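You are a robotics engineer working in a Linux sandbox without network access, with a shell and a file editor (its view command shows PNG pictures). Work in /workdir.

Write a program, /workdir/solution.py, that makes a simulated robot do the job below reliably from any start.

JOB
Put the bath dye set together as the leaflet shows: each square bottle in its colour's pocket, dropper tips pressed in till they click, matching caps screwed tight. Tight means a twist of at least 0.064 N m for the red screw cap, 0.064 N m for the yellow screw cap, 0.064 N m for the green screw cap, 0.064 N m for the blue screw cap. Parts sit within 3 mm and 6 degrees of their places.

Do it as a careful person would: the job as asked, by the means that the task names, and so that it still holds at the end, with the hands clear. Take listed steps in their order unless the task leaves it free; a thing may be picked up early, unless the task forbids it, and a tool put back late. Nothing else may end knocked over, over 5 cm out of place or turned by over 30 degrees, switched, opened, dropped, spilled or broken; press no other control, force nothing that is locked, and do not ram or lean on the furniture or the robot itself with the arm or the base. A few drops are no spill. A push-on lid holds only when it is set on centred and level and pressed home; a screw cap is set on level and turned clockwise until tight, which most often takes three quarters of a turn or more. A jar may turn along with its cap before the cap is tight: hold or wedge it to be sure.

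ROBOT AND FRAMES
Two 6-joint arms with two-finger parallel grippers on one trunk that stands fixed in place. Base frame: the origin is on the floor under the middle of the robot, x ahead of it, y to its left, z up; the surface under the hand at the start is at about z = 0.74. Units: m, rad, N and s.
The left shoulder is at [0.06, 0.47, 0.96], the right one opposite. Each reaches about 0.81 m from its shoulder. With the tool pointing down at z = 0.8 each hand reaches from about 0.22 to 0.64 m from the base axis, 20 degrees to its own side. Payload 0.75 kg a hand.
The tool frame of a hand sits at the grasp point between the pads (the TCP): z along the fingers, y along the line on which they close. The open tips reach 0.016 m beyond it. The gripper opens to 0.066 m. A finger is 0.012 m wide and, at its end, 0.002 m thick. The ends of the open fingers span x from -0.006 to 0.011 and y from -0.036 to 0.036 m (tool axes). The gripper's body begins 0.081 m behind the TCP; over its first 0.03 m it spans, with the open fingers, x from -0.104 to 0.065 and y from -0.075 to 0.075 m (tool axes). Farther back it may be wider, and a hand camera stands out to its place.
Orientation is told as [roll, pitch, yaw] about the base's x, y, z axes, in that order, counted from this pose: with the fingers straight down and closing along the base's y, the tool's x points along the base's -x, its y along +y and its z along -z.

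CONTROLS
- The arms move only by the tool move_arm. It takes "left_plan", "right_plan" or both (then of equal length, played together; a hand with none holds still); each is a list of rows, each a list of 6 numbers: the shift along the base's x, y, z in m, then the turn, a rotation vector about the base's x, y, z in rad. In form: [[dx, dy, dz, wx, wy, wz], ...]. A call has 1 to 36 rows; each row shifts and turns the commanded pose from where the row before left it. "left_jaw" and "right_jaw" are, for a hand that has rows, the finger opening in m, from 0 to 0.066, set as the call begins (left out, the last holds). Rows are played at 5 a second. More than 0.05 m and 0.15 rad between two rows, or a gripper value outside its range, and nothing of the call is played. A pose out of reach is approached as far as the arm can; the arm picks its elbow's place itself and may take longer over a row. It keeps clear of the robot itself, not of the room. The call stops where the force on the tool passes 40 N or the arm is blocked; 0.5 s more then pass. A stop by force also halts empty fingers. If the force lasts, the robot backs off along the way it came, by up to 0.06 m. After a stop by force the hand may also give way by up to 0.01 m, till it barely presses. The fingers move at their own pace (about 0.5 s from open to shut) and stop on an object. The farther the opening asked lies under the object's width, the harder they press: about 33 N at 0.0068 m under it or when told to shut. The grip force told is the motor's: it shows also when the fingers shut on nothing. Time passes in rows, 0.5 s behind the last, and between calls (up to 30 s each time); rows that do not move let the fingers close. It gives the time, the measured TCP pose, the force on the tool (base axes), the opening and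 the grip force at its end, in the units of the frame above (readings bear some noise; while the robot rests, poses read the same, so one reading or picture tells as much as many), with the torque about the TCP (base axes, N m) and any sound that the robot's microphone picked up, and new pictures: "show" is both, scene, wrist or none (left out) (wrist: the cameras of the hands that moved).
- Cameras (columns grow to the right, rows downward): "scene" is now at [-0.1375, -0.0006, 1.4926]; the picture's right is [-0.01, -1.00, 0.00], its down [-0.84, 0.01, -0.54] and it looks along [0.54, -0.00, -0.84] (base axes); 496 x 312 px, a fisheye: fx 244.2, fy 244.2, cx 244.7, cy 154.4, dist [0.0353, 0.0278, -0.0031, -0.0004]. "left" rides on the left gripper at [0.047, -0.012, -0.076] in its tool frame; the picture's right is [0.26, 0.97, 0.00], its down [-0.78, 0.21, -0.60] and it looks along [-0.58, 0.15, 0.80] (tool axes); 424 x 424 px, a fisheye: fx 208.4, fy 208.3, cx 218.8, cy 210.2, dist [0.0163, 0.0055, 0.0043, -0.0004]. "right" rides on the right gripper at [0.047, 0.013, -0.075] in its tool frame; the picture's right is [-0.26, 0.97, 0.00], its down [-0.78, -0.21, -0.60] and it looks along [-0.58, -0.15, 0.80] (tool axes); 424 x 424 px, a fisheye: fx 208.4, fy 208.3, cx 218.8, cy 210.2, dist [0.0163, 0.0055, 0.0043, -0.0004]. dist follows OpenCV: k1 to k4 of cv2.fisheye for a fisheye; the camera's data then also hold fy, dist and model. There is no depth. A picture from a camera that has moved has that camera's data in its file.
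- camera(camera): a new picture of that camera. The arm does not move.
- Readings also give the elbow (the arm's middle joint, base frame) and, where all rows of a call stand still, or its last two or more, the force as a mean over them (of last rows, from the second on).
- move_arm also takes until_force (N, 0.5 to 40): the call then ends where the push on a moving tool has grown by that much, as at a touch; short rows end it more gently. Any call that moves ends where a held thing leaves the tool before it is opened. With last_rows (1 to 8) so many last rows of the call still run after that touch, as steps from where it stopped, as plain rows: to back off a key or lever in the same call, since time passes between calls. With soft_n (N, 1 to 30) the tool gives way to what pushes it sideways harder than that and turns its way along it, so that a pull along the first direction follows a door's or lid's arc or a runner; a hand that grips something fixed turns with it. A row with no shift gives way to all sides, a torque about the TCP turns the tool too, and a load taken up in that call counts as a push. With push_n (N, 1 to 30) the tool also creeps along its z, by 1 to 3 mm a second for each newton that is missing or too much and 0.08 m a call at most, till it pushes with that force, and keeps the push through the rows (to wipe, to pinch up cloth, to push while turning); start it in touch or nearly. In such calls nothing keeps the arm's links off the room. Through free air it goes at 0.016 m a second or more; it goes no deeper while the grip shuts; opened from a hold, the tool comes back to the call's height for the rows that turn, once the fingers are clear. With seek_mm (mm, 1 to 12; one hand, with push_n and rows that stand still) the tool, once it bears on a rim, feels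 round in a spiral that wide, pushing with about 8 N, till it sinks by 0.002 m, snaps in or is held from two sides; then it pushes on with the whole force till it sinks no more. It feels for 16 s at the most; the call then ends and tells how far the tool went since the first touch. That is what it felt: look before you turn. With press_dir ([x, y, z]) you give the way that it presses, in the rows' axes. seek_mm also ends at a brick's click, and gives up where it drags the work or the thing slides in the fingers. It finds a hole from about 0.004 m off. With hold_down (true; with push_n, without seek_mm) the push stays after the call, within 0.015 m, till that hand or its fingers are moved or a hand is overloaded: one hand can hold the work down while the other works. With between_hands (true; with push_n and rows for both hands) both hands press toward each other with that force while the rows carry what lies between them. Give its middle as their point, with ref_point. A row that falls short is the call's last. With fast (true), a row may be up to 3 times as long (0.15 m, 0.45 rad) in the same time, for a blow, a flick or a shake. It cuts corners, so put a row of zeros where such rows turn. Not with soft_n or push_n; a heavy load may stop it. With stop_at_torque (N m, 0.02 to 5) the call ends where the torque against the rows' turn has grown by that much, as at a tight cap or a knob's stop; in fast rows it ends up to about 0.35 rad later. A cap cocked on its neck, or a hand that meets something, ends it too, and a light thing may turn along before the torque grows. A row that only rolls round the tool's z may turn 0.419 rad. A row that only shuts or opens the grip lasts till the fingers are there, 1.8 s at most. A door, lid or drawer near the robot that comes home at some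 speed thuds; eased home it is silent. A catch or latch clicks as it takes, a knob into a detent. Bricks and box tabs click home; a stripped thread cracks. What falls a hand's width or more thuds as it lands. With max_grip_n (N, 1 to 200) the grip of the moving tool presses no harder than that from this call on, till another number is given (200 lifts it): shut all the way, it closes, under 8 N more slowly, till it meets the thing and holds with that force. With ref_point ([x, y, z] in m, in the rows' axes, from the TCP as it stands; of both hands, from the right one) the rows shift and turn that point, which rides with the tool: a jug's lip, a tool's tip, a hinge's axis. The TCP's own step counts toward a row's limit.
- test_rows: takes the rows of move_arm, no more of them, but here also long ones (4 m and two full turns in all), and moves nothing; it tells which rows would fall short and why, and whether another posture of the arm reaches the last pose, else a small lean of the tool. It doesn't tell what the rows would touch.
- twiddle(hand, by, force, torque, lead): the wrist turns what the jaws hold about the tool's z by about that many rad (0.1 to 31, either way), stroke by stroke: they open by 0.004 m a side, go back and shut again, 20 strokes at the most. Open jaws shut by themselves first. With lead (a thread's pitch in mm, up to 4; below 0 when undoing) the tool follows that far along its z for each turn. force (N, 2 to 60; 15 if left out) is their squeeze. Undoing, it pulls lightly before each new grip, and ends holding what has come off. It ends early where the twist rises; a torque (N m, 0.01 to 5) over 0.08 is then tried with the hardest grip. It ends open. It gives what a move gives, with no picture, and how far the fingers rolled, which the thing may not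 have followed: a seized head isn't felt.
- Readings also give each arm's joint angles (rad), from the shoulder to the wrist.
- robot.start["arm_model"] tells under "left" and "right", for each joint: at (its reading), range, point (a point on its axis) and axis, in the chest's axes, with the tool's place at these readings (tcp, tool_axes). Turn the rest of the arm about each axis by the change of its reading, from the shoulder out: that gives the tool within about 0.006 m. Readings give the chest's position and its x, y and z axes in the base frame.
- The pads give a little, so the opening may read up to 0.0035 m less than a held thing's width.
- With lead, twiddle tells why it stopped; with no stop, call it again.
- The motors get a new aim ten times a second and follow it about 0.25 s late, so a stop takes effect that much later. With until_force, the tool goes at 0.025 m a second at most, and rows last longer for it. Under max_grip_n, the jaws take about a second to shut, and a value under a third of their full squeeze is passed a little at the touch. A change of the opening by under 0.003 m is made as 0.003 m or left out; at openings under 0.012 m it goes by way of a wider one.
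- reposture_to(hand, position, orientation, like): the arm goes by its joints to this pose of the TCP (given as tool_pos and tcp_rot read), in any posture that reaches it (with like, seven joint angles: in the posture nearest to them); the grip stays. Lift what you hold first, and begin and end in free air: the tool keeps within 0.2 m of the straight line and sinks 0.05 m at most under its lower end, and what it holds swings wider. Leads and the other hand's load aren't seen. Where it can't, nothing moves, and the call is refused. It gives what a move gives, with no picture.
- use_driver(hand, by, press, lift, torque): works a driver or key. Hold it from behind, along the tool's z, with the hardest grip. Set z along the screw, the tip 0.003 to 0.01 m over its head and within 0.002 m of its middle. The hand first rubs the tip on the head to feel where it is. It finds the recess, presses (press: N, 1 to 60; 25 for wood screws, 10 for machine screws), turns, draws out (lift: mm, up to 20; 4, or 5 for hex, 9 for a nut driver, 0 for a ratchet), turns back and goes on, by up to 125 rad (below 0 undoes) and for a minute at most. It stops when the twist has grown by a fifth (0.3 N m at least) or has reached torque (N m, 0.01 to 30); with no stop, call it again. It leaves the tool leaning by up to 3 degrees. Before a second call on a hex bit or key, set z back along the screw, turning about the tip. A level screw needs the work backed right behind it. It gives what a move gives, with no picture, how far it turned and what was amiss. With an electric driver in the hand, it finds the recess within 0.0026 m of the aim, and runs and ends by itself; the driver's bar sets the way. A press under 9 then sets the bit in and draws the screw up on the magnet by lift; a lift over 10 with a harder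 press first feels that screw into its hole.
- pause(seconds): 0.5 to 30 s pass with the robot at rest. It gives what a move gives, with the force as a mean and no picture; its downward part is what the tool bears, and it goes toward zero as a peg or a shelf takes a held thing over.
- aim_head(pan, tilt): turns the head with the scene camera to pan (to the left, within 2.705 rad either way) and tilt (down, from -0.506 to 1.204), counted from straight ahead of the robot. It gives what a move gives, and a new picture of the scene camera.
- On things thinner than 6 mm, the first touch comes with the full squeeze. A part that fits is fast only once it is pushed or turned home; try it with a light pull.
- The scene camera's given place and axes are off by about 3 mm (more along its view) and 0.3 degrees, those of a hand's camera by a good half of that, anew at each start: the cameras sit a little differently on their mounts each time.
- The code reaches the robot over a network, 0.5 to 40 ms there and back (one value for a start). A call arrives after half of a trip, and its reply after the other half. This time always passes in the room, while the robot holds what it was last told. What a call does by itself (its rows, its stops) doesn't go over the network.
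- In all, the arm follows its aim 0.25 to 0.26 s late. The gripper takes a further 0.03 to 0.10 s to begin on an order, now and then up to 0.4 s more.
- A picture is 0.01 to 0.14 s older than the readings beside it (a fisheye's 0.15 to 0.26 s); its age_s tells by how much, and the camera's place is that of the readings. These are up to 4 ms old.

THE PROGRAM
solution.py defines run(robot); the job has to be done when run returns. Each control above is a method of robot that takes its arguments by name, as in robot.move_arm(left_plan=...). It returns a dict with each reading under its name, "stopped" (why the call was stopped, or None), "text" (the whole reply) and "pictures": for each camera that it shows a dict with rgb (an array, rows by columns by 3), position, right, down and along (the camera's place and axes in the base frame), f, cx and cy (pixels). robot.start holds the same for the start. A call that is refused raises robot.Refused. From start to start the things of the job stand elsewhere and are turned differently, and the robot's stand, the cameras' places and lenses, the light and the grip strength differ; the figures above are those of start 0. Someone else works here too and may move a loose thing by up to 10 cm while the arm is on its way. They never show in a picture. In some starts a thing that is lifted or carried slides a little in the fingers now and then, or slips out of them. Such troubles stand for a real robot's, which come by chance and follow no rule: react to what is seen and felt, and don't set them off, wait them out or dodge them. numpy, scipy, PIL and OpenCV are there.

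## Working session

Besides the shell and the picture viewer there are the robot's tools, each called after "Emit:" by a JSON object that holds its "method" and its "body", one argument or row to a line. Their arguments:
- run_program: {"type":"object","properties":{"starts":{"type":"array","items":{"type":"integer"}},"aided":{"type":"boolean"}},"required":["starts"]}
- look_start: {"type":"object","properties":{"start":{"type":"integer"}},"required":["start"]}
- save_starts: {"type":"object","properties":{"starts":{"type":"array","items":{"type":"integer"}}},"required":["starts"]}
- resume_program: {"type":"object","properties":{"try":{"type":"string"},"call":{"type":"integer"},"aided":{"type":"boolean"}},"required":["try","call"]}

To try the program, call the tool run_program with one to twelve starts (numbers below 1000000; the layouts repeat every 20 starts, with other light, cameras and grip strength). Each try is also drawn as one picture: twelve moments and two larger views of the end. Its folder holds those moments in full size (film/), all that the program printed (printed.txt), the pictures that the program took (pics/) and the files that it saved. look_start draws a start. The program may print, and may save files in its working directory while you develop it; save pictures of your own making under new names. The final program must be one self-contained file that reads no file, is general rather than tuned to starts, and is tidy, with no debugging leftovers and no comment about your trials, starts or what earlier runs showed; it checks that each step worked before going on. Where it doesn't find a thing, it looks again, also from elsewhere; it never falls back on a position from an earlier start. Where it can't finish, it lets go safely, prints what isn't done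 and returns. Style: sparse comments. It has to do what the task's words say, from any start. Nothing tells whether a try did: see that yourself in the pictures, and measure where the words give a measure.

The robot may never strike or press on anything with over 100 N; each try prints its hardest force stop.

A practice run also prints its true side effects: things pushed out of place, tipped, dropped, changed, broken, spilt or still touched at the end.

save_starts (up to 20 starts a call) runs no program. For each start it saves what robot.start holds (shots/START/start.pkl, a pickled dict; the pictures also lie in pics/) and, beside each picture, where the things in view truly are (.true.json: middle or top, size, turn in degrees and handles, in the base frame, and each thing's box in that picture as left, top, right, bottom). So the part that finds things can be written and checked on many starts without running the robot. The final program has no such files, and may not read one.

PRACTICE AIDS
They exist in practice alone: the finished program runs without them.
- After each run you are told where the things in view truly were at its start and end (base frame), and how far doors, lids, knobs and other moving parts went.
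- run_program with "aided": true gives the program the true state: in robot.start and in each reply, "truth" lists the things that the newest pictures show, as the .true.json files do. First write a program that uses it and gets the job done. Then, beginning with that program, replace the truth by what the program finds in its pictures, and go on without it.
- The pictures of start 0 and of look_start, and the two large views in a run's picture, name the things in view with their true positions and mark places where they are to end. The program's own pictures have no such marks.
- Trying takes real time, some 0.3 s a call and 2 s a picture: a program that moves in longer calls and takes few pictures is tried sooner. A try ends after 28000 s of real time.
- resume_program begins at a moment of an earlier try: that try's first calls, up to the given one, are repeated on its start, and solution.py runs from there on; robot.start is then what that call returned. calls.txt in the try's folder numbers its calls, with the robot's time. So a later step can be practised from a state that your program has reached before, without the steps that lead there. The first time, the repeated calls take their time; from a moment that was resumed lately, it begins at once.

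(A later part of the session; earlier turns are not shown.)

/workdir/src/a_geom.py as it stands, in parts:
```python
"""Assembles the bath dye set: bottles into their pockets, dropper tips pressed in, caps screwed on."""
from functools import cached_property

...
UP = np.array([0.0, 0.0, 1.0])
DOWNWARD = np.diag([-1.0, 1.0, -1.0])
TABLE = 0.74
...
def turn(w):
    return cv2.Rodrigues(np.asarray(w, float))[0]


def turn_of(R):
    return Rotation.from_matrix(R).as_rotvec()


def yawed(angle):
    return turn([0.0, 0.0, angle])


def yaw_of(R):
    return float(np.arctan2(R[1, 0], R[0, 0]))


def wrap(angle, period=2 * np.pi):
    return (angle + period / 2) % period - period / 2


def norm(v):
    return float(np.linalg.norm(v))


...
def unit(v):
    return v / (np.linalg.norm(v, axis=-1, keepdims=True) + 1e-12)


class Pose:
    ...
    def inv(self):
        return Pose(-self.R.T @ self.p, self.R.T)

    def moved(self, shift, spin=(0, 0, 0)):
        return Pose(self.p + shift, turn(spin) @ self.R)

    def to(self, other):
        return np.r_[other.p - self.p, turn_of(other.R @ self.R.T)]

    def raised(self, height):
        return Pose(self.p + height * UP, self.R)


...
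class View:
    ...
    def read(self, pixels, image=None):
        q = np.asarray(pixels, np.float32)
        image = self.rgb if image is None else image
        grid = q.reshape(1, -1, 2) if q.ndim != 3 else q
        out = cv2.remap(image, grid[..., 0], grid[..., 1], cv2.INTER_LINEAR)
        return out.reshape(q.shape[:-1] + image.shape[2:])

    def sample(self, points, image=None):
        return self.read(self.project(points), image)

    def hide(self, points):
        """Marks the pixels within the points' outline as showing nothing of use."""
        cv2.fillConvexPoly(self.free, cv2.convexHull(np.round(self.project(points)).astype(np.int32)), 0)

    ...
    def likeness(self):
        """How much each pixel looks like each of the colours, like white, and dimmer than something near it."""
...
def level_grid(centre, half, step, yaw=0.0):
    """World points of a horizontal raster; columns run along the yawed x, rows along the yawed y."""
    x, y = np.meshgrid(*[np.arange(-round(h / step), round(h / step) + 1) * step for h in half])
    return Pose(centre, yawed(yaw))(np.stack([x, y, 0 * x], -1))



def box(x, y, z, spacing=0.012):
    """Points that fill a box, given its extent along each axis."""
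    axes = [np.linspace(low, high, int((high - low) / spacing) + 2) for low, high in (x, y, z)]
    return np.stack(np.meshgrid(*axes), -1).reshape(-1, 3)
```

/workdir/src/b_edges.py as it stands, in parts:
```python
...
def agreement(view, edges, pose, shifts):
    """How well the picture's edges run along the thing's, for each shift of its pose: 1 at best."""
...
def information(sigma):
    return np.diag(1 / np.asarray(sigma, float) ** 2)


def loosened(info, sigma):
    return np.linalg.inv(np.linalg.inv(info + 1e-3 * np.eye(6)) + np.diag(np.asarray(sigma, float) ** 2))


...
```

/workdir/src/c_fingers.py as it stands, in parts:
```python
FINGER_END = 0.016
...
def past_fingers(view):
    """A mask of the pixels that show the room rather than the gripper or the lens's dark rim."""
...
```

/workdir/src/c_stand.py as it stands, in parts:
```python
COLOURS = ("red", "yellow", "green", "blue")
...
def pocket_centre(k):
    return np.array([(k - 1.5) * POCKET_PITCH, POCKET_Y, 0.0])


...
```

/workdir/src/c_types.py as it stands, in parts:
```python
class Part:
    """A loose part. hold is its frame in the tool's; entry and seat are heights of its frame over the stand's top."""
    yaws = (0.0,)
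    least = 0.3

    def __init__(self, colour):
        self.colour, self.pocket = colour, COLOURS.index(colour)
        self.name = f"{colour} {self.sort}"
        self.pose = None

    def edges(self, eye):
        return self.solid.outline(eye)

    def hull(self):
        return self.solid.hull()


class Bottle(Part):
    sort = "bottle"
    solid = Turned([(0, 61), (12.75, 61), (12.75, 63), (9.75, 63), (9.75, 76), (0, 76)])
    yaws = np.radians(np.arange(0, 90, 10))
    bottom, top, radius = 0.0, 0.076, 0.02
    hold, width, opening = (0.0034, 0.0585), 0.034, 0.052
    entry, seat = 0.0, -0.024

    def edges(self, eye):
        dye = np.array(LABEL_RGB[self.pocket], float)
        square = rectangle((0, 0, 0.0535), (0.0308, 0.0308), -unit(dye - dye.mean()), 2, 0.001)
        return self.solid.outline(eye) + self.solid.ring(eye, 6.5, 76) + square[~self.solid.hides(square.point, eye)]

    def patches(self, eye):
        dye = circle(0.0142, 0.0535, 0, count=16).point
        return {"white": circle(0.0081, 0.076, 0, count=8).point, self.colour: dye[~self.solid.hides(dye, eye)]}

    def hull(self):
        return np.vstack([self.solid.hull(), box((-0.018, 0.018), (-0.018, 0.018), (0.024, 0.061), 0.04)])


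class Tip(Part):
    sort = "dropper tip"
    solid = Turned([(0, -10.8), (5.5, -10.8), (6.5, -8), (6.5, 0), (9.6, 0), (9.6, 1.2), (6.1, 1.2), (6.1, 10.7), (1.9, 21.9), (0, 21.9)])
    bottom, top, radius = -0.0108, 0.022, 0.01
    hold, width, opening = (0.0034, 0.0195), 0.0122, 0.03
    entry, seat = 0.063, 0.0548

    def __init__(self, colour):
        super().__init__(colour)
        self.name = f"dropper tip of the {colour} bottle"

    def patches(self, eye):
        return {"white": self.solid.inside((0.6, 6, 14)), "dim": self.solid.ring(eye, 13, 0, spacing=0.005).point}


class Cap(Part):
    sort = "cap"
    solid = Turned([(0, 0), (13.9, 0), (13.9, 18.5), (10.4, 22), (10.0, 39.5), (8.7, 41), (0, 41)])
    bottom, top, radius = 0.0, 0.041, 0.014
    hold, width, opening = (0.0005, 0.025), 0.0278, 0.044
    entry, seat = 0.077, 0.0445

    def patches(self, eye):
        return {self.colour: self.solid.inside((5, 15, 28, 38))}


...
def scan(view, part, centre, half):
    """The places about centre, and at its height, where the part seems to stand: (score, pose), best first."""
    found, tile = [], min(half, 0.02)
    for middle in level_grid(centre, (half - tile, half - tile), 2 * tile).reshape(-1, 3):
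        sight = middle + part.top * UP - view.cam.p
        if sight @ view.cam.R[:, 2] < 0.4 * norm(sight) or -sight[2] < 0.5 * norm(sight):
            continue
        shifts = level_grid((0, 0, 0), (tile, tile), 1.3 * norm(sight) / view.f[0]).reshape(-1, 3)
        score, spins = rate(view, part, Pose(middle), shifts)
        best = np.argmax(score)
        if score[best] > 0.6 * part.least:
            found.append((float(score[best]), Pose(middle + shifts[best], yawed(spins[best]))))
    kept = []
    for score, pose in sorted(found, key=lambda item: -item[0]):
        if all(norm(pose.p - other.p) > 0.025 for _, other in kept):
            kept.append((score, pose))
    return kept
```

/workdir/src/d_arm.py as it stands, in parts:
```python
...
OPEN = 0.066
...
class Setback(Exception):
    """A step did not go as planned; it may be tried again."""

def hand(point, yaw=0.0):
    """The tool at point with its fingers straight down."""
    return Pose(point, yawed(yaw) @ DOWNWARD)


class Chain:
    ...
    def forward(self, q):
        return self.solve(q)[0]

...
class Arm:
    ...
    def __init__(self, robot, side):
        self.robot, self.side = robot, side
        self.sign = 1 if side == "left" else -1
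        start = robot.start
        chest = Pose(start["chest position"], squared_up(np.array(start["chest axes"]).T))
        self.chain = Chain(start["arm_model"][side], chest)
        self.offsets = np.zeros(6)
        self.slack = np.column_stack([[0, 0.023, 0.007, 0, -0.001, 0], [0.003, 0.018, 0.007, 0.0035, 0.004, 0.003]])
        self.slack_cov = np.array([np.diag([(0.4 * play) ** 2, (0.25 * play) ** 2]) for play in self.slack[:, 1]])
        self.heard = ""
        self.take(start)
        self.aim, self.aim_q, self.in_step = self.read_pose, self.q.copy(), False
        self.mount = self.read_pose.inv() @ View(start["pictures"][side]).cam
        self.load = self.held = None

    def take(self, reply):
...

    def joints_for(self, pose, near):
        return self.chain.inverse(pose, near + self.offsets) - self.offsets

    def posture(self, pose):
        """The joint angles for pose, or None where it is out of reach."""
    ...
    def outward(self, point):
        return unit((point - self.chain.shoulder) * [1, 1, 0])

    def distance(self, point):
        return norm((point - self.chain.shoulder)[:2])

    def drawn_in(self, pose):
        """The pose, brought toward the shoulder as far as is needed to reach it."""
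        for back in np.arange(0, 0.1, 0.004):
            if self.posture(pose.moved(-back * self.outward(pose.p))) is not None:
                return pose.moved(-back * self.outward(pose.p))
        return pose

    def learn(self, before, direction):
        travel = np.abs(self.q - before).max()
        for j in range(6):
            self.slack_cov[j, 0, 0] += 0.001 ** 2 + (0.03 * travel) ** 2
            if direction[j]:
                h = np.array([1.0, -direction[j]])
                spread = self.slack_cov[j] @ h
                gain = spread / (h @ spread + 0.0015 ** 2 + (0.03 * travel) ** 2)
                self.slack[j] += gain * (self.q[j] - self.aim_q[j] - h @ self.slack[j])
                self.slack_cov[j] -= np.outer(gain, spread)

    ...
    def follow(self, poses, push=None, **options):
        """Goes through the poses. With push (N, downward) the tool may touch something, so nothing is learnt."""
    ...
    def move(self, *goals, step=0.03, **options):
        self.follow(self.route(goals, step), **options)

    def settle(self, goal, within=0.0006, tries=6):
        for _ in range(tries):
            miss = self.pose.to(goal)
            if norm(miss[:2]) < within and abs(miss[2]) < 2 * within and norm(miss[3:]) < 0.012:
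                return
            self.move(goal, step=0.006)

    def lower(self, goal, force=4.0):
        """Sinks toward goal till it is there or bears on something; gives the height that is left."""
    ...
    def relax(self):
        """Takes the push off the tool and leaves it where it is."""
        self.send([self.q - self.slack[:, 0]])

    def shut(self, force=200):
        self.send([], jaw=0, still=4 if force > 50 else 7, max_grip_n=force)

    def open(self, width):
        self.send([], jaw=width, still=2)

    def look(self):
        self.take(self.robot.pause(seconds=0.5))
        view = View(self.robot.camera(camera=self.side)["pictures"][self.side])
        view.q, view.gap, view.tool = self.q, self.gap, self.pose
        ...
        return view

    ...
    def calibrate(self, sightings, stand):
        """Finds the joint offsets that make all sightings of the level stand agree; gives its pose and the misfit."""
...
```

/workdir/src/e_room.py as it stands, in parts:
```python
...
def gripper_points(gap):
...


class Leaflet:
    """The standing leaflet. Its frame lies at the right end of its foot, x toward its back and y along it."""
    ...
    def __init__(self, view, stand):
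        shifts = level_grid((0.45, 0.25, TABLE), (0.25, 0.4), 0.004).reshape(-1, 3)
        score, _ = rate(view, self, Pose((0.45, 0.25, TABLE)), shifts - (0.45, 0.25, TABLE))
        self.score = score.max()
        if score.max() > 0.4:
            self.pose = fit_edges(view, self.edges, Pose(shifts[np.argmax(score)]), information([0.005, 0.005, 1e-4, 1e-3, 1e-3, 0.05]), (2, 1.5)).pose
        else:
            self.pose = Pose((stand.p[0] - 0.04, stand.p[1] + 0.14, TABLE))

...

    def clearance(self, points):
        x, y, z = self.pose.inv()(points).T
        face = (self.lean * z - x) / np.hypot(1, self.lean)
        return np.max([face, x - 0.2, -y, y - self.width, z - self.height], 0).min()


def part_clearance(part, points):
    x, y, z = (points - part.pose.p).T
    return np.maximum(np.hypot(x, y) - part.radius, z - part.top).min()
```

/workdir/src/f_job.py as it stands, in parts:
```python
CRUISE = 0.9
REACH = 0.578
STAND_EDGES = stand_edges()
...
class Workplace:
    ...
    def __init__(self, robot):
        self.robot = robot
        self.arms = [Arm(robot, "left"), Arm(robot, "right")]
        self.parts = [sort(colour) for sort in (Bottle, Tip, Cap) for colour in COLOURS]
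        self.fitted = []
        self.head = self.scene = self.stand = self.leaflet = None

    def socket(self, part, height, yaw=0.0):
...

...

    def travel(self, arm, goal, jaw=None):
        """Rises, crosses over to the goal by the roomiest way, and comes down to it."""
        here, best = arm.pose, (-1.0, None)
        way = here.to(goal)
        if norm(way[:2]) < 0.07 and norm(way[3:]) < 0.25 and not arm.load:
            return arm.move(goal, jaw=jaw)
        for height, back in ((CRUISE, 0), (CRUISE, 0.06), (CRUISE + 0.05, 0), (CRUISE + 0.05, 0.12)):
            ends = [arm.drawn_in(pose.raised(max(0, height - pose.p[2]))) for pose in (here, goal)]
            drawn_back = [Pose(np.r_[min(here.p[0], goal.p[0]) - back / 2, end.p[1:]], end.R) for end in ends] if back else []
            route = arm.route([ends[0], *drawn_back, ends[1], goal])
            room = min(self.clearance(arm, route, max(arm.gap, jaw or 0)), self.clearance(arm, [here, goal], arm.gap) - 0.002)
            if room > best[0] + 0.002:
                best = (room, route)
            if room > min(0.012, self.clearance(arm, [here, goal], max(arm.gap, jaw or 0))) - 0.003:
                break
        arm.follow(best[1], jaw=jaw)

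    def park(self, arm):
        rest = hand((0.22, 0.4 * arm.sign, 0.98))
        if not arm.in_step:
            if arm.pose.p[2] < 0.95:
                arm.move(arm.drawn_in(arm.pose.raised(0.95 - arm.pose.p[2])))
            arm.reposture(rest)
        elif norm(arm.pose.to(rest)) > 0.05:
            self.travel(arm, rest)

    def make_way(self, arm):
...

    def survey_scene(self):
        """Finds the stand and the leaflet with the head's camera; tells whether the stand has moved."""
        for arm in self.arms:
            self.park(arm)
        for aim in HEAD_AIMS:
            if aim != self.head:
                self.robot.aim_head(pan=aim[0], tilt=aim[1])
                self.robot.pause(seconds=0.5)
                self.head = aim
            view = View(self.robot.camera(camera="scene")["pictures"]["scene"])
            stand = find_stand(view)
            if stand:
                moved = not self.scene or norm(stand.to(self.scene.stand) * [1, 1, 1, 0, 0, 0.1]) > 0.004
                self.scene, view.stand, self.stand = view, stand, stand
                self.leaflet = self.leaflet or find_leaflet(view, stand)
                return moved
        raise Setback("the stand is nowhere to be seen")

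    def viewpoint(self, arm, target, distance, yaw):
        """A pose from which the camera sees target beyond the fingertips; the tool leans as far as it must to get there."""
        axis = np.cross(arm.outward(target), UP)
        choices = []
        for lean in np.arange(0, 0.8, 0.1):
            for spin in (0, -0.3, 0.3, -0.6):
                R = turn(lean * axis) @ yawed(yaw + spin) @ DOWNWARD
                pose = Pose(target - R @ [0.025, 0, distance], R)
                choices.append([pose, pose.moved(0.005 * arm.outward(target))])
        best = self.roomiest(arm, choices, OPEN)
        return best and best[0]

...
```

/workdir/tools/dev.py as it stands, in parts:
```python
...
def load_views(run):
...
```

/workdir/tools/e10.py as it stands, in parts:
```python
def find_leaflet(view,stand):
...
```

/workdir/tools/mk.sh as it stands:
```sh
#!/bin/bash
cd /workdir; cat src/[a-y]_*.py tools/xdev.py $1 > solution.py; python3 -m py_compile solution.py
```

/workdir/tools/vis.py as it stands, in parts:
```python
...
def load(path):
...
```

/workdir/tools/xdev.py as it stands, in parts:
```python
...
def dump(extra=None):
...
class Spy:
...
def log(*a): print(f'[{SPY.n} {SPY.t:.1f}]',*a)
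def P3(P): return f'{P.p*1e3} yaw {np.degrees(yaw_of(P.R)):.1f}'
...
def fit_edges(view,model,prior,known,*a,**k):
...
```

```bash
cd /workdir && python3 - <<'E'
s=open('src/e_room.py').read()
s=s.replace('''        self.score = score.max()
        if score.max() > 0.4:''','''        if score.max() > 0.52:''')
a=s.index('def part_clearance')
s=s[:a]+'''def part_clearance(part, pose, points):
    x, y, z = (points - pose.p).T
    return np.maximum(np.hypot(x, y) - part.radius, z - part.top).min()


def stand_clearance(stand, points):
    x, y, z = stand.inv()(points).T
    return np.max([np.abs(x) - 0.13, np.abs(y) - 0.042, z], 0).min()


def bare_table(view, grid):
    """Which points of a raster on the table show its red top, or can't be seen."""
    return (view.sample(grid, view.likeness["red"]) > 0.5) | (view.sample(grid, view.free) < 0.5)
'''
open('src/e_room.py','w').write(s)

s=open('src/c_types.py').read()
s=s.replace('''    """A loose part. hold is its frame in the tool's; entry and seat are heights of its frame over the stand's top."""
    yaws = (0.0,)
    least = 0.3
''','''    """A loose part, upright along its frame's z.

    grips: where its frame lies along the tool's x and z, and its width there. clear, entry and seat: how high its
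    frame is over the stand's top when it passes over what is there, when it begins to go in, and when it is home.
    """
    yaws = (0.0,)
''')
s=s.replace("        self.pose = None\n","        self.pose = self.last_seen = None\n")
s=s.replace('''    hold, width, opening = (0.0034, 0.0585), 0.034, 0.052
    entry, seat = 0.0, -0.024''','''    grips, opening = [(0.0034, 0.0585, 0.034)], 0.052
    clear, entry, seat = 0.0, 0.0, -0.024''')
s=s.replace('''    hold, width, opening = (0.0034, 0.0195), 0.0122, 0.03
    entry, seat = 0.063, 0.0548''','''    grips, opening = [(0.0034, 0.0195, 0.0122)], 0.032
    clear, entry, seat = 0.063, 0.063, 0.0548''')
s=s.replace('''    hold, width, opening = (0.0005, 0.025), 0.0278, 0.044
    entry, seat = 0.077, 0.0445''','''    grips, opening = [(0.001, 0.027, 0.0278), (0.001, 0.044, 0.0204)], 0.044
    clear, entry, seat, tight = 0.077, 0.057, 0.0445, 0.0385''')
s=s.replace("if score[best] > 0.6 * part.least:","if score[best] > 0.3:")
open('src/c_types.py','w').write(s)

s=open('src/d_arm.py').read()
s=s.replace('''    def learn(self, before, direction):''','''    def admits(self, goal):
        """Whether the robot's own body leaves room for the tool at goal, and a little lower."""
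        aims, q = [self.aim], self.q
        for pose in self.route([goal.raised(0.1), goal.raised(-0.006)], 0.05)[::-1][::2][::-1]:
            q = self.joints_for(pose, q)
            aims.append(self.chain.forward(q))
        rows = [a.to(b).tolist() for a, b in zip(aims, aims[1:])]
        return "body" not in self.robot.test_rows(**{self.side + "_plan": rows})["text"]

    def learn(self, before, direction):''')
s=s.replace("self.load = self.held = None","self.load = self.held = self.width = None")
s=s.replace('''    def joints_for(self''','''    def grips(self):
        return self.width - 0.0035 < self.gap < self.width + 0.0015

    def joints_for(self''')
open('src/d_arm.py','w').write(s)

s=open('src/f_job.py').read()
a=s.index('    def clearance'); b=s.index('    def travel')
s=s[:a]+'''    def standing(self):
        """The parts whose places are known, with their poses."""
        loads = [arm.load for arm in self.arms]
        return [(part, self.socket(part, part.seat) if part in self.fitted else part.pose)
                for part in self.parts if part not in loads and (part in self.fitted or part.pose)]

    def clearance(self, arm, poses, gap, target=None):
        """The least room between the gripper, at any of the poses, and the things round it, but for the target."""
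        points = np.vstack([pose(gripper_points(gap)) for pose in poses])
        room = [self.leaflet.clearance(points)] if self.leaflet else [1.0]
        if arm.load and self.leaflet:
            room.append(self.leaflet.clearance(np.vstack([(pose @ arm.held)(arm.load.hull()) for pose in poses])))
        low = points[points[:, 2] < 0.87]
        if len(low) and self.stand:
            room.append(stand_clearance(self.stand, low) + 0.004)
            room += [part_clearance(part, pose, low) + 0.004 for part, pose in self.standing()
                     if target is None or norm((pose.p - target)[:2]) > 0.012]
        return min(room)

    def roomiest(self, arm, choices, gap, target=None):
        """Of several choices, each a list of poses, the first that is in reach and has room enough, else the roomiest."""
        best, most = None, 0.0
        for poses in choices:
            if any(arm.posture(pose) is None for pose in poses):
                continue
            room, last = self.clearance(arm, poses, gap, target), poses[-1]
            if room > most and (last.p[0] > 0.29 or last.p[2] > 0.83 or arm.admits(last)):
                best, most = poses, room
                if room > 0.012:
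                    break
        return best

'''+s[b:]
a=s.index('    def travel'); b=s.index('    def park')
s=s[:a]+'''    def travel(self, arm, goal, jaw=None):
        """Rises, crosses over to the goal by the roomiest way, and comes down to it."""
        here, gap, best = arm.pose, max(arm.gap, jaw or 0), (-1.0, None)
        way = here.to(goal)
        if norm(way[:2]) < 0.06 and norm(way[3:]) < 0.25 and not arm.load and here.p[2] > goal.p[2] - 0.01:
            return arm.move(goal, jaw=jaw)
        for height, back in ((CRUISE, 0), (CRUISE, 0.01), (CRUISE + 0.05, 0), (CRUISE + 0.05, 0.06)):
            ends = [arm.drawn_in(pose.raised(max(0, height - pose.p[2]))) for pose in (here, goal)]
            drawn_back = [Pose(np.r_[min(here.p[0], goal.p[0]) - back, end.p[1:]], end.R) for end in ends if back]
            route = arm.route([ends[0], *drawn_back, ends[1], goal])
            room = self.clearance(arm, [pose for pose in route if pose.p[2] > CRUISE - 0.01], gap)
            if room > best[0] + 0.002:
                best = (room, route)
            if room > 0.01:
                break
        arm.follow(best[1], jaw=jaw)

'''+s[b:]
s=s.replace("find_leaflet(view, stand)","Leaflet(view, stand)").replace("R @ [0.025, 0, distance]","R @ [0.032, 0, distance]")
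open('src/f_job.py','w').write(s)
E
mv src/f_job.py src/f_workplace.py
cat > src/g_job.py <<'E'


NUDGES = [(0, 0), (0, 0), (0.0015, 0), (-0.0015, 0), (0, 0.0015), (0, -0.0015), (0.003, 0), (-0.003, 0)]
THREAD_LEAD = 0.003 / (2 * np.pi)


class Job(Workplace):
    def reaches(self, arm, part):
        return arm.distance(self.socket(part, 0).p) < REACH

    def hide_stand(self, view, whole=False):
        """Masks the parts in the stand, and if asked the stand too."""
        for part in self.fitted:
            view.hide(self.socket(part, part.seat)(part.hull()))
        if whole:
            for k in range(4):
                view.hide(self.stand(pocket_centre(k) + box((-0.037, 0.037), (-0.05, 0.035), (-0.034, 0), 0.04)))

    def note(self, view, wanted, centre, half):
        """Enters the places of the loose parts that the view shows, as far as they are needed next."""
        self.hide_stand(view, whole=True)
        sorts = (Tip, Cap) if isinstance(wanted, Tip) else type(wanted)
        tips = None
        for part in self.parts:
            if part.pose or part in self.fitted or not isinstance(part, sorts):
                continue
            level = np.r_[centre[:2], TABLE + 0.004 - part.bottom]
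            if isinstance(part, Tip):
                found = tips = scan(view, part, level, half) if tips is None else tips
            else:
                found = scan(view, part, level, half)
            for score, pose in found:
                taken = any(norm((pose.p - other.p)[:2]) < 0.018 for _, other in self.standing())
                near = min(arm.distance(pose.p) for arm in self.arms) < REACH + 0.02
                if score > 0.55 and near and not taken and self.leaflet.clearance(pose.p[None]) > 0:
                    part.pose = pose
                    break

    def search(self, part):
        """Looks over the table with the hands' cameras till the part is seen."""
        side = 1 if isinstance(part, Bottle) else -1
        first = part.last_seen if part.last_seen is not None else self.first_stand.p + (-0.07, 0.31 * side, 0)
        spots = sorted(box((0.27, 0.51), (-0.6, 0.6), (0, 0), 0.15)[::2], key=lambda spot: norm((spot - first)[:2]))
        for spot in [first] + spots:
            arm = min(self.arms, key=lambda arm: arm.distance(spot))
            spot = np.array([max(spot[0], 0.24), spot[1], TABLE + part.top / 2])
            pose = self.viewpoint(arm, spot, 0.17, 0.0)
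            if pose:
                self.make_way(arm)
                self.travel(arm, pose, jaw=OPEN)
                self.note(arm.look(), part, spot, 0.18)
                if part.pose:
                    return
        raise Unfinished(f"the {part.name} is nowhere to be seen")

    def sight(self, arm, part, known=None):
        """Refines the part's pose from a new picture; gives what is known of it then."""
        view = arm.look()
        found = scan(view, part, part.pose.p, 0.018 if known is None else 0.005)
        if found and found[0][0] > (0.45 if known is None else 0.3):
            start = found[0][1]
            start.R = yawed(yaw_of(part.pose.R) + wrap(yaw_of(start.R) - yaw_of(part.pose.R), np.pi / 2))
            prior, known = (start, information([0.004, 0.004, 0.003, 0.01, 0.01, 0.1])) if known is None else \
                (part.pose, loosened(known, [0.0008] * 3 + [0.004] * 3))
            fit = fit_edges(view, part.edges, prior, known, (3, 2, 2), floor=3, start=start)
            if fit.share > 0.4:
                part.pose, part.last_seen = fit.pose, fit.pose.p
                return fit.known
        part.pose, part.last_seen = None, part.pose.p
        self.note(view, part, part.last_seen, 0.14)
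        raise Setback(f"the {part.name} is not where it was")

    def grip_choices(self, arm, part):
        """On the trays, small parts are taken with the gripper's long bracket turned away from the tall things behind."""
        if isinstance(part, Bottle):
            yaws = wrap(yaw_of(part.pose.R), np.pi / 2) + np.pi / 2 * np.array([0, -1, 1, 2])
        elif part.pose.p[0] + 0.055 < self.stand.p[0] and abs(part.pose.p[1]) < 0.1:
            yaws = [0, np.pi, -0.4, 0.4, -1.57, 1.57]
        else:
            yaws = [np.pi, 3.0, 2.8, -3.0, -2.8, 0, 2.4, -2.4, 1.57, -1.57]
        for x, z, width in part.grips:
            for yaw in yaws:
                grip = hand(part.pose.p, yaw) @ Pose((-x, 0, -z))
                grip.width = width
                yield [grip.raised(part.top + FINGER_END + 0.008 - z), grip]

    def pick(self, arm, part):
        self.make_way(arm)
        if arm.gap > part.opening + 0.003:
            arm.open(part.opening)
        choice = self.roomiest(arm, self.grip_choices(arm, part), part.opening, part.pose.p)
        if not choice:
            raise Unfinished(f"the {part.name} can't be got at")
        hover, grip = choice
        part.pose = Pose(part.pose.p, grip.R @ DOWNWARD)
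        wanted, rise = grip.inv() @ part.pose, hover.p[2] - grip.p[2]

        def over(height):
            return Pose(part.pose.p + height * UP, yawed(yaw_of(part.pose.R))) @ wanted.inv()

        above = [[over(rise + 0.025) @ Pose((-shift, 0, 0))] for shift in (0.044, 0.03, 0.015, 0)]
        self.travel(arm, (self.roomiest(arm, above, part.opening) or [hover])[0], jaw=part.opening)
        known = self.sight(arm, part)
        arm.move(over(rise), step=0.015)
        arm.settle(over(rise), 0.002)
        known = self.sight(arm, part, known)
        arm.move(over(rise), over(0.003), step=0.008)
        arm.settle(over(0.003), 0.001)
        self.sight(arm, part, known)
        arm.settle(over(0), 0.0008, 4)
        x, _, z = arm.pose.inv()(part.pose.p)
        arm.width = grip.width
        arm.shut()
        if not arm.grips():
            raise Setback(f"the fingers missed the {part.name}")
        arm.load, arm.held = part, Pose((x, 0, z), DOWNWARD)
        arm.move(arm.pose.raised(0.025), step=0.008)

    def sight_load(self, view, arm):
        """Measures how the load lies in the fingers, and masks it."""
        part = arm.load
        if not arm.grips():
            raise Setback(f"the {part.name} has slipped")
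        prior = view.tool @ arm.held
        edges = part.edges(prior.inv()(view.cam.p))
        shifts = box((-0.002, 0.002), (-0.001, 0.001), (-0.004, 0.014), 0.0006)
        score = agreement(view, edges, prior, shifts @ view.tool.R.T) - 12 * np.linalg.norm(shifts * [2, 2, 1], axis=1)
        start = view.tool @ arm.held.moved(shifts[np.argmax(score)])
        fit = fit_edges(view, part.edges, prior, information([0.0007, 0.0005, 0.002, 0.004, 0.01, 0.006]), (3, 2, 2), floor=3, start=start)
        if fit.share > 0.4:
            arm.held = view.tool.inv() @ fit.pose
        view.hide(fit.pose(part.hull()))

    def sight_stand(self, view, doubt):
        """Finds the stand within doubt of where it was; if it isn't there, looks for it from the head."""
        self.hide_stand(view)
        shifts = level_grid((0, 0, 0), (doubt, doubt), 0.001).reshape(-1, 3)
        start = self.stand.moved(shifts[np.argmax(agreement(view, STAND_EDGES[::2], self.stand, shifts))])
        known = information([doubt, doubt, 0.003, 0.012, 0.012, 0.03])
        fit = fit_edges(view, lambda _: STAND_EDGES, self.stand, known, (5, 4, 3, 2, 2), start=start)
        if fit.share < 0.5 or fit.hits < 60:
            self.survey_scene()
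            raise Setback("the stand is not where it was")
        self.stand = fit.pose

    def let_go(self, arm, opening):
        arm.relax()
        arm.load = None
        arm.open(opening)

    def free_spots(self):
        """Bare places on the table before the stand that both hands reach, the best first."""
        grid = level_grid((0.33, 0, TABLE), (0.15, 0.18), 0.003)
        room = 0.003 * cv2.distanceTransform(bare_table(self.scene, grid).astype(np.uint8), cv2.DIST_L2, 5)
        spots = [(min(r, 0.045) - 0.03 * p[0] - 0.03 * abs(p[1]), p) for r, p in zip(room.ravel(), grid.reshape(-1, 3))
                 if r > 0.018 and 0.235 < p[0] < self.stand.p[0] - 0.055 and max(arm.distance(p) for arm in self.arms) < REACH - 0.01
                 and all(norm((p - pose.p)[:2]) > 0.05 for _, pose in self.standing())]
        kept = []
        for _, spot in sorted(spots, key=lambda item: -item[0]):
            if all(norm(spot - other) > 0.02 for other in kept):
                kept.append(spot)
        return kept

    def put_down(self, arm, part):
        """Stands the part where the other hand can take it."""
        self.make_way(arm)
        downs = (Pose(spot - part.bottom * UP, yawed(yaw)) @ arm.held.inv() for spot in self.free_spots() for yaw in (0, np.pi, -0.4, 0.4))
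        choice = self.roomiest(arm, ([down.raised(0.03), down] for down in downs), part.opening)
        if not choice:
            raise Unfinished(f"there is no room to pass the {part.name} on")
        place = choice[1] @ arm.held
        self.travel(arm, choice[0])
        view = arm.look()
        self.sight_load(view, arm)
        if bare_table(view, level_grid((*place.p[:2], TABLE), (0.016, 0.016), 0.002)).mean() < 0.8:
            self.survey_scene()
            raise Setback("something is in the way on the table")
        goal = place @ arm.held.inv()
        arm.move(goal.raised(0.009), step=0.008)
        if arm.lower(goal.raised(-0.008), 2.0) > 0.015 or not arm.grips():
            raise Setback(f"the {part.name} did not come down on the table")
        part.pose = Pose((*(arm.pose @ arm.held).p[:2], place.p[2]), place.R)
        self.let_go(arm, part.opening)
        arm.move(arm.pose.raised(0.04), step=0.012)

    def place(self, arm, part):
        """Takes the part in the hand to its pocket, or its bottle, and puts it home."""
        self.make_way(arm)
        facing = yaw_of(arm.pose.R @ DOWNWARD)
        yaws = np.arange(4) * np.pi / 2 if isinstance(part, Bottle) else np.arange(16) * np.pi / 8
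        yaws = sorted(yaws, key=lambda yaw: abs(np.cos(yaw)) + 0.1 * abs(wrap(yaw + yaw_of(self.stand.R) - facing)))

        def over(height, nudge=(0, 0)):
            return self.socket(part, height, yaw) @ Pose((*nudge, 0)) @ arm.held.inv()

        choices = [[self.socket(part, height, yaw) @ arm.held.inv() for height in (part.clear + 0.006, part.seat)] for yaw in yaws]
        choice = self.roomiest(arm, choices, part.opening - 0.006, self.socket(part, 0).p)
        if not choice:
            raise Unfinished(f"the place of the {part.name} can't be got at")
        yaw = yaws[choices.index(choice)]
        self.travel(arm, arm.drawn_in(over(part.clear + 0.018)))
        view = arm.look()
        self.sight_load(view, arm)
        self.sight_stand(view, 0.012)
        arm.move(over(part.clear + 0.006), step=0.008)
        for nudge in NUDGES:
            arm.move(over(part.entry + 0.005, nudge), step=0.008)
            arm.settle(over(part.entry + 0.005, nudge), 0.001)
            view = arm.look()
            self.sight_load(view, arm)
            self.sight_stand(view, 0.003)
            arm.settle(over(part.entry + 0.003, nudge), 0.0005)
            left = arm.lower(over(part.seat - 0.004, nudge), 6.0 if isinstance(part, Bottle) else 2.0) - 0.004
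            if not arm.grips():
                raise Setback(f"the {part.name} has slipped")
            if left < 0.0045 and (not isinstance(part, Tip) or self.press(arm, over(part.seat))):
                self.fitted.append(part)
                if isinstance(part, Cap):
                    arm.relax()
                    arm.load = None
                    return self.screw(arm, part, arm.held)
                self.let_go(arm, part.opening - 0.005)
                return arm.move(arm.drawn_in(arm.pose.raised(0.04)), step=0.012)
        raise Setback(f"the {part.name} does not go in")

    def press(self, arm, goal):
        """Pushes straight down, harder and harder, till the tip clicks."""
        for force in range(4, 29, 3):
            if "snap" in arm.heard or "click" in arm.heard:
                return True
            arm.follow([goal.raised(arm.pose.p[2] - goal.p[2] - 0.001)], push=force)
        return "snap" in arm.heard or "click" in arm.heard

    def roll_room(self, arm, pose_at, direction, target):
        """How far the wrist can roll from where it is: clockwise for direction 1."""
        angle = 0.0
        while abs(arm.q[5] - arm.sign * direction * (angle + 0.1)) < 2.95 and \
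                self.clearance(arm, [pose_at(direction * (angle + 0.1))], 0.04, target) > 0.006:
            angle += 0.1
        return angle

    def screw(self, arm, cap, held):
        """Turns the cap in strokes. The grip is light, so that the pads slip soon after the cap is tight."""
        axis, turned = (arm.pose @ held).p, 0.0
        arm.shut(11)

        def pose_at(angle):
            sunk = min(0.006, THREAD_LEAD * (turned + max(angle, 0)))
            return Pose(axis - sunk * UP, yawed(yaw - angle)) @ held.inv()

        for _ in range(16):
            yaw = yaw_of((arm.pose @ held).R)
            stroke = self.roll_room(arm, pose_at, 1, axis)
            angles = np.arange(0.1, stroke + 0.01, 0.1)
            for i in range(0, len(angles), 5):
                poses = [pose_at(angle) for angle in angles[i:i + 5]]
                arm.follow(poses, push=2.0)
                behind = -arm.pose.to(poses[-1])[5]
                if (behind > 0.007 or arm.twist > 0.1) and self.is_tight(arm):
                    self.let_go(arm, 0.04)
                    self.tight.append(cap)
                    return arm.move(arm.drawn_in(arm.pose.raised(0.04)), step=0.012)
            turned += stroke
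            if turned > 22:
                break
            self.let_go(arm, 0.04)
            yaw, held = yaw_of((arm.pose @ held).R), Pose((0, 0, cap.grips[0][1]), DOWNWARD)
            back = self.roll_room(arm, pose_at, -1, axis)
            arm.follow([pose_at(-angle) for angle in np.arange(0, back + 0.01, 0.1)])
            arm.settle(pose_at(-back), 0.0008, 3)
            arm.shut(11)
        raise Setback(f"the {cap.name} does not get tight")

    def is_tight(self, arm):
        twists = []
        for _ in range(4):
            arm.take(self.robot.pause(seconds=0.5))
            twists.append(arm.twist)
        return np.mean(twists) > 0.12

    def stand_shift(self):
        """The least shift of the stand over bare table that brings all its pockets into reach."""
        pockets = self.stand([pocket_centre(k) for k in range(4)])
        if all(min(arm.distance(p) for arm in self.arms) < REACH for p in pockets):
            return None
        self.hide_stand(self.scene, whole=True)
        outline = self.stand(box((-0.134, 0.134), (-0.046, 0.046), (-0.034, -0.034), 0.006))
        for shift in sorted(box((-0.2, 0), (-0.08, 0.08), (0, 0), 0.004)[::2], key=norm):
            if all(min(arm.distance(p + shift) for arm in self.arms) < REACH - 0.007 for p in pockets) and \
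                    bare_table(self.scene, outline + shift).mean() > 0.995 and self.leaflet.clearance(outline + shift) > 0.004:
                return shift
        raise Unfinished("the stand can't be brought into reach")

    def pull_stand(self, shift):
        """Draws the stand nearer by the wall between two empty pockets."""
        full = {part.pocket for part in self.fitted}
        walls = [(pocket_centre(k) + pocket_centre(k + 1)) / 2 for k in (1, 0, 2) if not full & {k, k + 1}]
        yaw = yaw_of(self.stand.R)
        facing = wrap(yaw + np.pi / 2, np.pi) - yaw

        def tool(height):
            return self.stand @ Pose(wall + height * UP, yawed(facing) @ turn([0, -lean, 0]) @ DOWNWARD) @ Pose((-0.0034, 0, -FINGER_END))

        for wall, lean, arm in itertools.product(walls, np.arange(0, 0.75, 0.1), self.arms):
            if all(arm.posture(tool(height).moved(0.006 * arm.outward(tool(0).p))) is not None for height in (0.04, -0.016)):
                break
        else:
            raise Unfinished("the stand can't be taken hold of")
        self.make_way(arm)
        self.travel(arm, tool(0.04), jaw=0.045)
        self.sight_stand(arm.look(), 0.012)
        arm.move(tool(0.008), step=0.008)
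        self.sight_stand(arm.look(), 0.004)
        arm.settle(tool(0.006), 0.001)
        arm.move(tool(-0.014), step=0.005)
        arm.width = 0.0275
        arm.shut()
        if arm.grips():
            goal = arm.pose.moved(shift + 0.003 * unit(shift))
            arm.move(goal, step=0.005, push=-1.0)
        self.let_go(arm, 0.042)
        arm.move(arm.pose.raised(0.04), step=0.01)
        self.survey_scene()

    def advance(self, part):
        arm = next((arm for arm in self.arms if arm.load is part), None)
        if not arm:
            shift = self.stand_shift()
            if shift is not None:
                return self.pull_stand(shift)
            if not part.pose:
                self.search(part)
            arm = min(self.arms, key=lambda arm: (arm.distance(part.pose.p) > REACH, not self.reaches(arm, part), arm.distance(part.pose.p)))
            self.pick(arm, part)
        arm.heard = ""
        if self.reaches(arm, part):
            self.place(arm, part)
        else:
            self.put_down(arm, part)

    def recover(self):
        for arm in self.arms:
            if arm.load and not arm.grips():
                arm.load.pose, arm.load.last_seen, arm.load = None, arm.pose.p, None
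            if arm.pose.p[2] < CRUISE - 0.01:
                arm.relax()
                if not arm.load:
                    arm.open(min(OPEN, arm.gap + 0.012))
                arm.move(arm.drawn_in(arm.pose.raised(CRUISE - arm.pose.p[2])), step=0.015)
            if not arm.in_step:
                self.park(arm)

    def prepare(self):
        self.survey_scene()
        self.first_stand = self.stand
        for arm in self.arms:
            for _ in range(4):
                good = self.calibrate(arm)
                if not self.survey_scene() and good:
                    break
            else:
                raise Unfinished(f"the {arm.side} arm could not be matched with its camera")

    def assemble(self):
        self.prepare()
        for part in self.parts:
            for _ in range(10):
                try:
                    self.advance(part)
                except Setback as setback:
                    print(f"Trying again: {setback}.")
                    self.recover()
                if part in self.fitted:
                    break
            else:
                raise Unfinished(f"the {part.name} could not be fitted")
        for arm in self.arms:
            self.park(arm)
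E
python3 - <<'E'
s=open('/workdir/src/d_arm.py').read()
s=s.replace('''def hand(point''','''class Unfinished(Exception):
    """The job can't be carried on."""


def hand(point''')
open('/workdir/src/d_arm.py','w').write(s)
s=open('/workdir/src/a_geom.py').read()
s=s.replace("from functools","import itertools\nfrom functools")
open('/workdir/src/a_geom.py','w').write(s)
s=open('/workdir/src/f_workplace.py').read()
s=s.replace("        self.fitted = []\n        self.head = self.scene = self.stand = self.leaflet = None","        self.fitted, self.tight = [], []\n        self.head = self.scene = self.stand = self.first_stand = self.leaflet = None")
open('/workdir/src/f_workplace.py','w').write(s)
E
cat >> tools/xdev.py <<'E'
def st(a,goal=None):
    s=f"{a.side} p {a.pose.p*1e3}"
    if goal is not None: m=goal.to(a.pose); s+=f" err {m[:3]*1e3} {np.degrees(m[3:])}"
    return s+f" F {a.reply[a.side+'_force']} Mz {a.twist} gap {a.gap*1e3:.1f} g {a.reply[a.side+'_grasp_force']}"
def wrapm(cls,name,after=None,before=None):
    f=getattr(cls,name)
    def g(self,*a,**k):
        if before: before(self,*a,**k)
        r=f(self,*a,**k)
        if after: after(self,r,*a,**k)
        return r
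    g.__name__=name; setattr(cls,name,g)
def truths(*names):
    return '; '.join(f"{t['name']} {t['centre']} y{t['yaw']:.0f} t{t['tilt']}" for t in (SPY.truth or []) if any(n in t['name'] for n in names))
def tname(part): return {'bottle':part.colour+' stock','cap':part.colour+' screw'}.get(part.sort,'dropper')
JOB=None
def snapshot(tag):
    import copy
    S={'arms':[{k:v for k,v in a.__dict__.items() if k not in('robot','reply','load')} for a in JOB.arms],'loads':[a.load and JOB.parts.index(a.load) for a in JOB.arms],
       'job':{k:v for k,v in JOB.__dict__.items() if k not in('robot','arms')},'start':START0}
    import io
    class Pk(pickle.Pickler):
        def reducer_override(s,o):
            if isinstance(o,(Pose,View,Chain,Part,Leaflet)): return (dict,(),None,None,iter([('__cls',type(o).__name__)]+[(k,v) for k,v in o.__dict__.items() if k not in('smooth','grain','likeness','truth','fits')]))
            return NotImplemented
    with open(f'snap_{SPY.n}.pkl','wb') as f: Pk(f).dump(S)
    log('SNAP',tag)
def unsnap(path,robot):
    memo={}
    def re(o):
        if id(o) in memo: return memo[id(o)]
        if isinstance(o,dict) and '__cls' in o:
            c=globals()[o['__cls']]; x=c.__new__(c); memo[id(o)]=x; x.__dict__.update({k:re(v) for k,v in o.items() if k!='__cls'}); return x
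        if isinstance(o,dict): return {k:re(v) for k,v in o.items()}
        if isinstance(o,list): return [re(v) for v in o]
        return o
    S=pickle.load(open(path,'rb')); global START0; START0=S['start']; now=robot.start; robot.start={**now,**START0}
    S=re(S); job=Job(robot); job.__dict__.update(S['job'])
    for a,d,l in zip(job.arms,S['arms'],S['loads']):
        a.__dict__.update(d); a.load=None if l is None else job.parts[l]; a.take(now)
    return job
START0=None
wrapm(Arm,'settle',after=lambda a,r,g,*x,**k:log('   settled',st(a,g)))
wrapm(Arm,'lower',after=lambda a,r,g,*x,**k:log('   lowered left %.1f'%(r*1e3),st(a,g)))
wrapm(Arm,'shut',after=lambda a,r,*x,**k:log('   shut',st(a)))
wrapm(Arm,'open',after=lambda a,r,*x,**k:log('   open',st(a)))
wrapm(Arm,'follow',after=lambda a,r,poses,push=None,**k:push is not None and log('      push',push,st(a,poses[-1])))
wrapm(Arm,'admits',after=lambda a,r,g:r or log('   not admitted',P3(g)))
wrapm(Job,'advance',before=lambda j,p:snapshot(p.name))
for n_ in('pick','place','put_down'): wrapm(Job,n_,before=lambda j,a,p,n_=n_:log('==',n_,a.side,p.name,p.pose and P3(p.pose)))
wrapm(Job,'pull_stand',before=lambda j,s:log('== pull',s*1e3),after=lambda j,r,s:log('   pulled',P3(j.stand),truths('stand')))
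wrapm(Job,'screw',before=lambda j,a,c,h:log('== screw'))
wrapm(Job,'is_tight',after=lambda j,r,a:log('   tight?',r))
wrapm(Job,'sight',after=lambda j,r,a,p,*x:log('      in tool',a.pose.inv()(p.pose.p)*1e3,truths(tname(p)) if not x else ''))
wrapm(Job,'sight_load',after=lambda j,r,v,a:log('      held',a.held.p*1e3,np.degrees(turn_of(a.held.R@DOWNWARD)),'|',truths(tname(a.load)) if a.load.sort!='dropper tip' else [(t['centre'],t['tilt']) for t in SPY.truth or [] if 'dropper' in t['name'] and norm(np.array(t['centre'])-a.pose.p)<0.04]))
wrapm(Job,'note',after=lambda j,r,*x:log('   noted',[(p.name[:22],np.round(p.pose.p[:2]*1e3).tolist()) for p in j.parts if p.pose and p not in j.fitted]))
_scan=scan
def scan(view,part,centre,half):
    r=_scan(view,part,centre,half); log('      scan',part.sort,part.colour,half,[(round(s,2),np.round(p.p[:2]*1e3).tolist()) for s,p in r[:6]]); return r
def begin(robot,snap=None):
    global SPY,JOB,START0
    SPY=robot=Spy(robot)
    if snap:
        import glob
        JOB=unsnap(glob.glob(f'/workdir/runs/{snap[0]}*/snap_{snap[1]}.pkl')[0],robot); JOB.prepare=lambda:None; SPY.n=snap[1]
    else:
        START0={k:robot.start[k] for k in ('arm_model','chest position','chest axes','pictures')}
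        JOB=Job(robot)
    return JOB
E
cat > tools/m1.py <<'E'
def run(robot):
    job=begin(robot)
    try: job.assemble()
    finally: dump(); log('END pictures',SPY.pics)
E
sed -i 's/        for part in self.parts:\n            for _ in range(10)/X/' src/g_job.py
python3 - <<'E'
s=open('/workdir/src/g_job.py').read()
s=s.replace('''        for part in self.parts:
            for _ in range(10):
                try:
                    self.advance(part)
                except Setback as setback:
                    print(f"Trying again: {setback}.")
                    self.recover()
                if part in self.fitted:
                    break
''','''        for part in self.parts:
            for _ in range(10):
                if part in self.fitted:
                    break
                try:
                    self.advance(part)
                except Setback as setback:
                    print(f"Trying again: {setback}.")
                    self.recover()
''')
open('/workdir/src/g_job.py','w').write(s)
E
tools/mk.sh tools/m1.py; python3 - <<'E'
exec(open('/workdir/tools/dev.py').read())
for r in ('018_start9','018_start10','018_start13'):
    V,e=load_views(r); print(r)
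    for v in V:
        if v.tag=='run':
            v.free=past_fingers(v); c=v.tool((0.025,0,0.17))
            for part in ([Bottle(c_) for c_ in COLOURS] if v.side=='left' else [Cap(c_) for c_ in COLOURS]+[Tip('red')]):
                f=scan(v,part,np.r_[c[:2],TABLE+.004-part.bottom],0.18)
                print('  ',v.side,part.name,[(round(s,2),np.round(p.p[:2]*1e3).tolist()) for s,p in f[:6]])
E
```

```text
018_start9
   left red bottle [(0.79, [288.0, 474.0]), (0.32, [395.0, 443.0])]
   left yellow bottle [(0.79, [281.0, 605.0])]
   left green bottle [(0.64, [292.0, 407.0])]
   left blue bottle []
   right red cap [(0.89, [286.0, -112.0]), (0.36, [339.0, 5.0]), (0.3, [229.0, -59.0])]
   right yellow cap [(0.81, [289.0, -237.0])]
   right green cap [(0.72, [286.0, -50.0])]
   right blue cap [(0.84, [286.0, -175.0])]
   right dropper tip of the red bottle [(0.75, [352.0, -229.0]), (0.74, [350.0, -171.0]), (0.65, [351.0, -115.0])]
   right red cap [(0.85, [293.0, -113.0]), (0.32, [258.0, 37.0])]
   right yellow cap [(0.79, [293.0, -239.0])]
   right green cap [(0.67, [291.0, -53.0])]
   right blue cap [(0.86, [293.0, -175.0])]
   right dropper tip of the red bottle [(0.78, [357.0, -116.0]), (0.73, [358.0, -59.0]), (0.72, [359.0, -171.0]), (0.3, [195.0, -54.0])]
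018_start10
   left red bottle [(0.86, [230.0, 385.0])]
   left yellow bottle [(0.82, [220.0, 517.0])]
   left green bottle [(0.64, [234.0, 320.0])]
   left blue bottle [(0.82, [225.0, 452.0])]
   right red cap [(0.82, [234.0, -190.0]), (0.34, [190.0, -288.0])]
   right yellow cap [(0.82, [248.0, -312.0])]
   right green cap [(0.6, [226.0, -131.0])]
   right blue cap [(0.8, [241.0, -251.0])]
   right dropper tip of the red bottle [(0.76, [292.0, -128.0]), (0.73, [310.0, -297.0]), (0.65, [303.0, -238.0]), (0.42, [295.0, -183.0])]
   right red cap [(0.82, [233.0, -190.0])]
   right yellow cap [(0.84, [248.0, -310.0])]
   right green cap [(0.56, [227.0, -131.0])]
   right blue cap [(0.86, [240.0, -249.0])]
   right dropper tip of the red bottle [(0.8, [291.0, -127.0]), (0.77, [303.0, -241.0]), (0.76, [296.0, -184.0]), (0.73, [310.0, -298.0]), (0.36, [241.0, -333.0])]
018_start13
   left red bottle [(0.84, [445.0, 331.0])]
   left yellow bottle [(0.76, [435.0, 460.0])]
   left green bottle [(0.72, [451.0, 264.0])]
   left blue bottle [(0.78, [440.0, 395.0])]
   right red cap [(0.89, [460.0, -237.0])]
   right yellow cap [(0.87, [455.0, -360.0])]
   right green cap [(0.73, [462.0, -177.0])]
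   right blue cap [(0.85, [457.0, -298.0])]
   right dropper tip of the red bottle [(0.79, [523.0, -243.0]), (0.78, [517.0, -355.0]), (0.75, [522.0, -299.0])]
   right red cap [(0.83, [459.0, -235.0])]
   right yellow cap [(0.81, [455.0, -356.0])]
   right green cap [(0.68, [462.0, -176.0])]
   right blue cap [(0.88, [457.0, -297.0])]
   right dropper tip of the red bottle [(0.86, [521.0, -298.0]), (0.83, [525.0, -185.0]), (0.81, [524.0, -241.0]), (0.56, [362.0, -247.0]), (0.48, [515.0, -356.0]), (0.32, [428.0, -378.0])]
```

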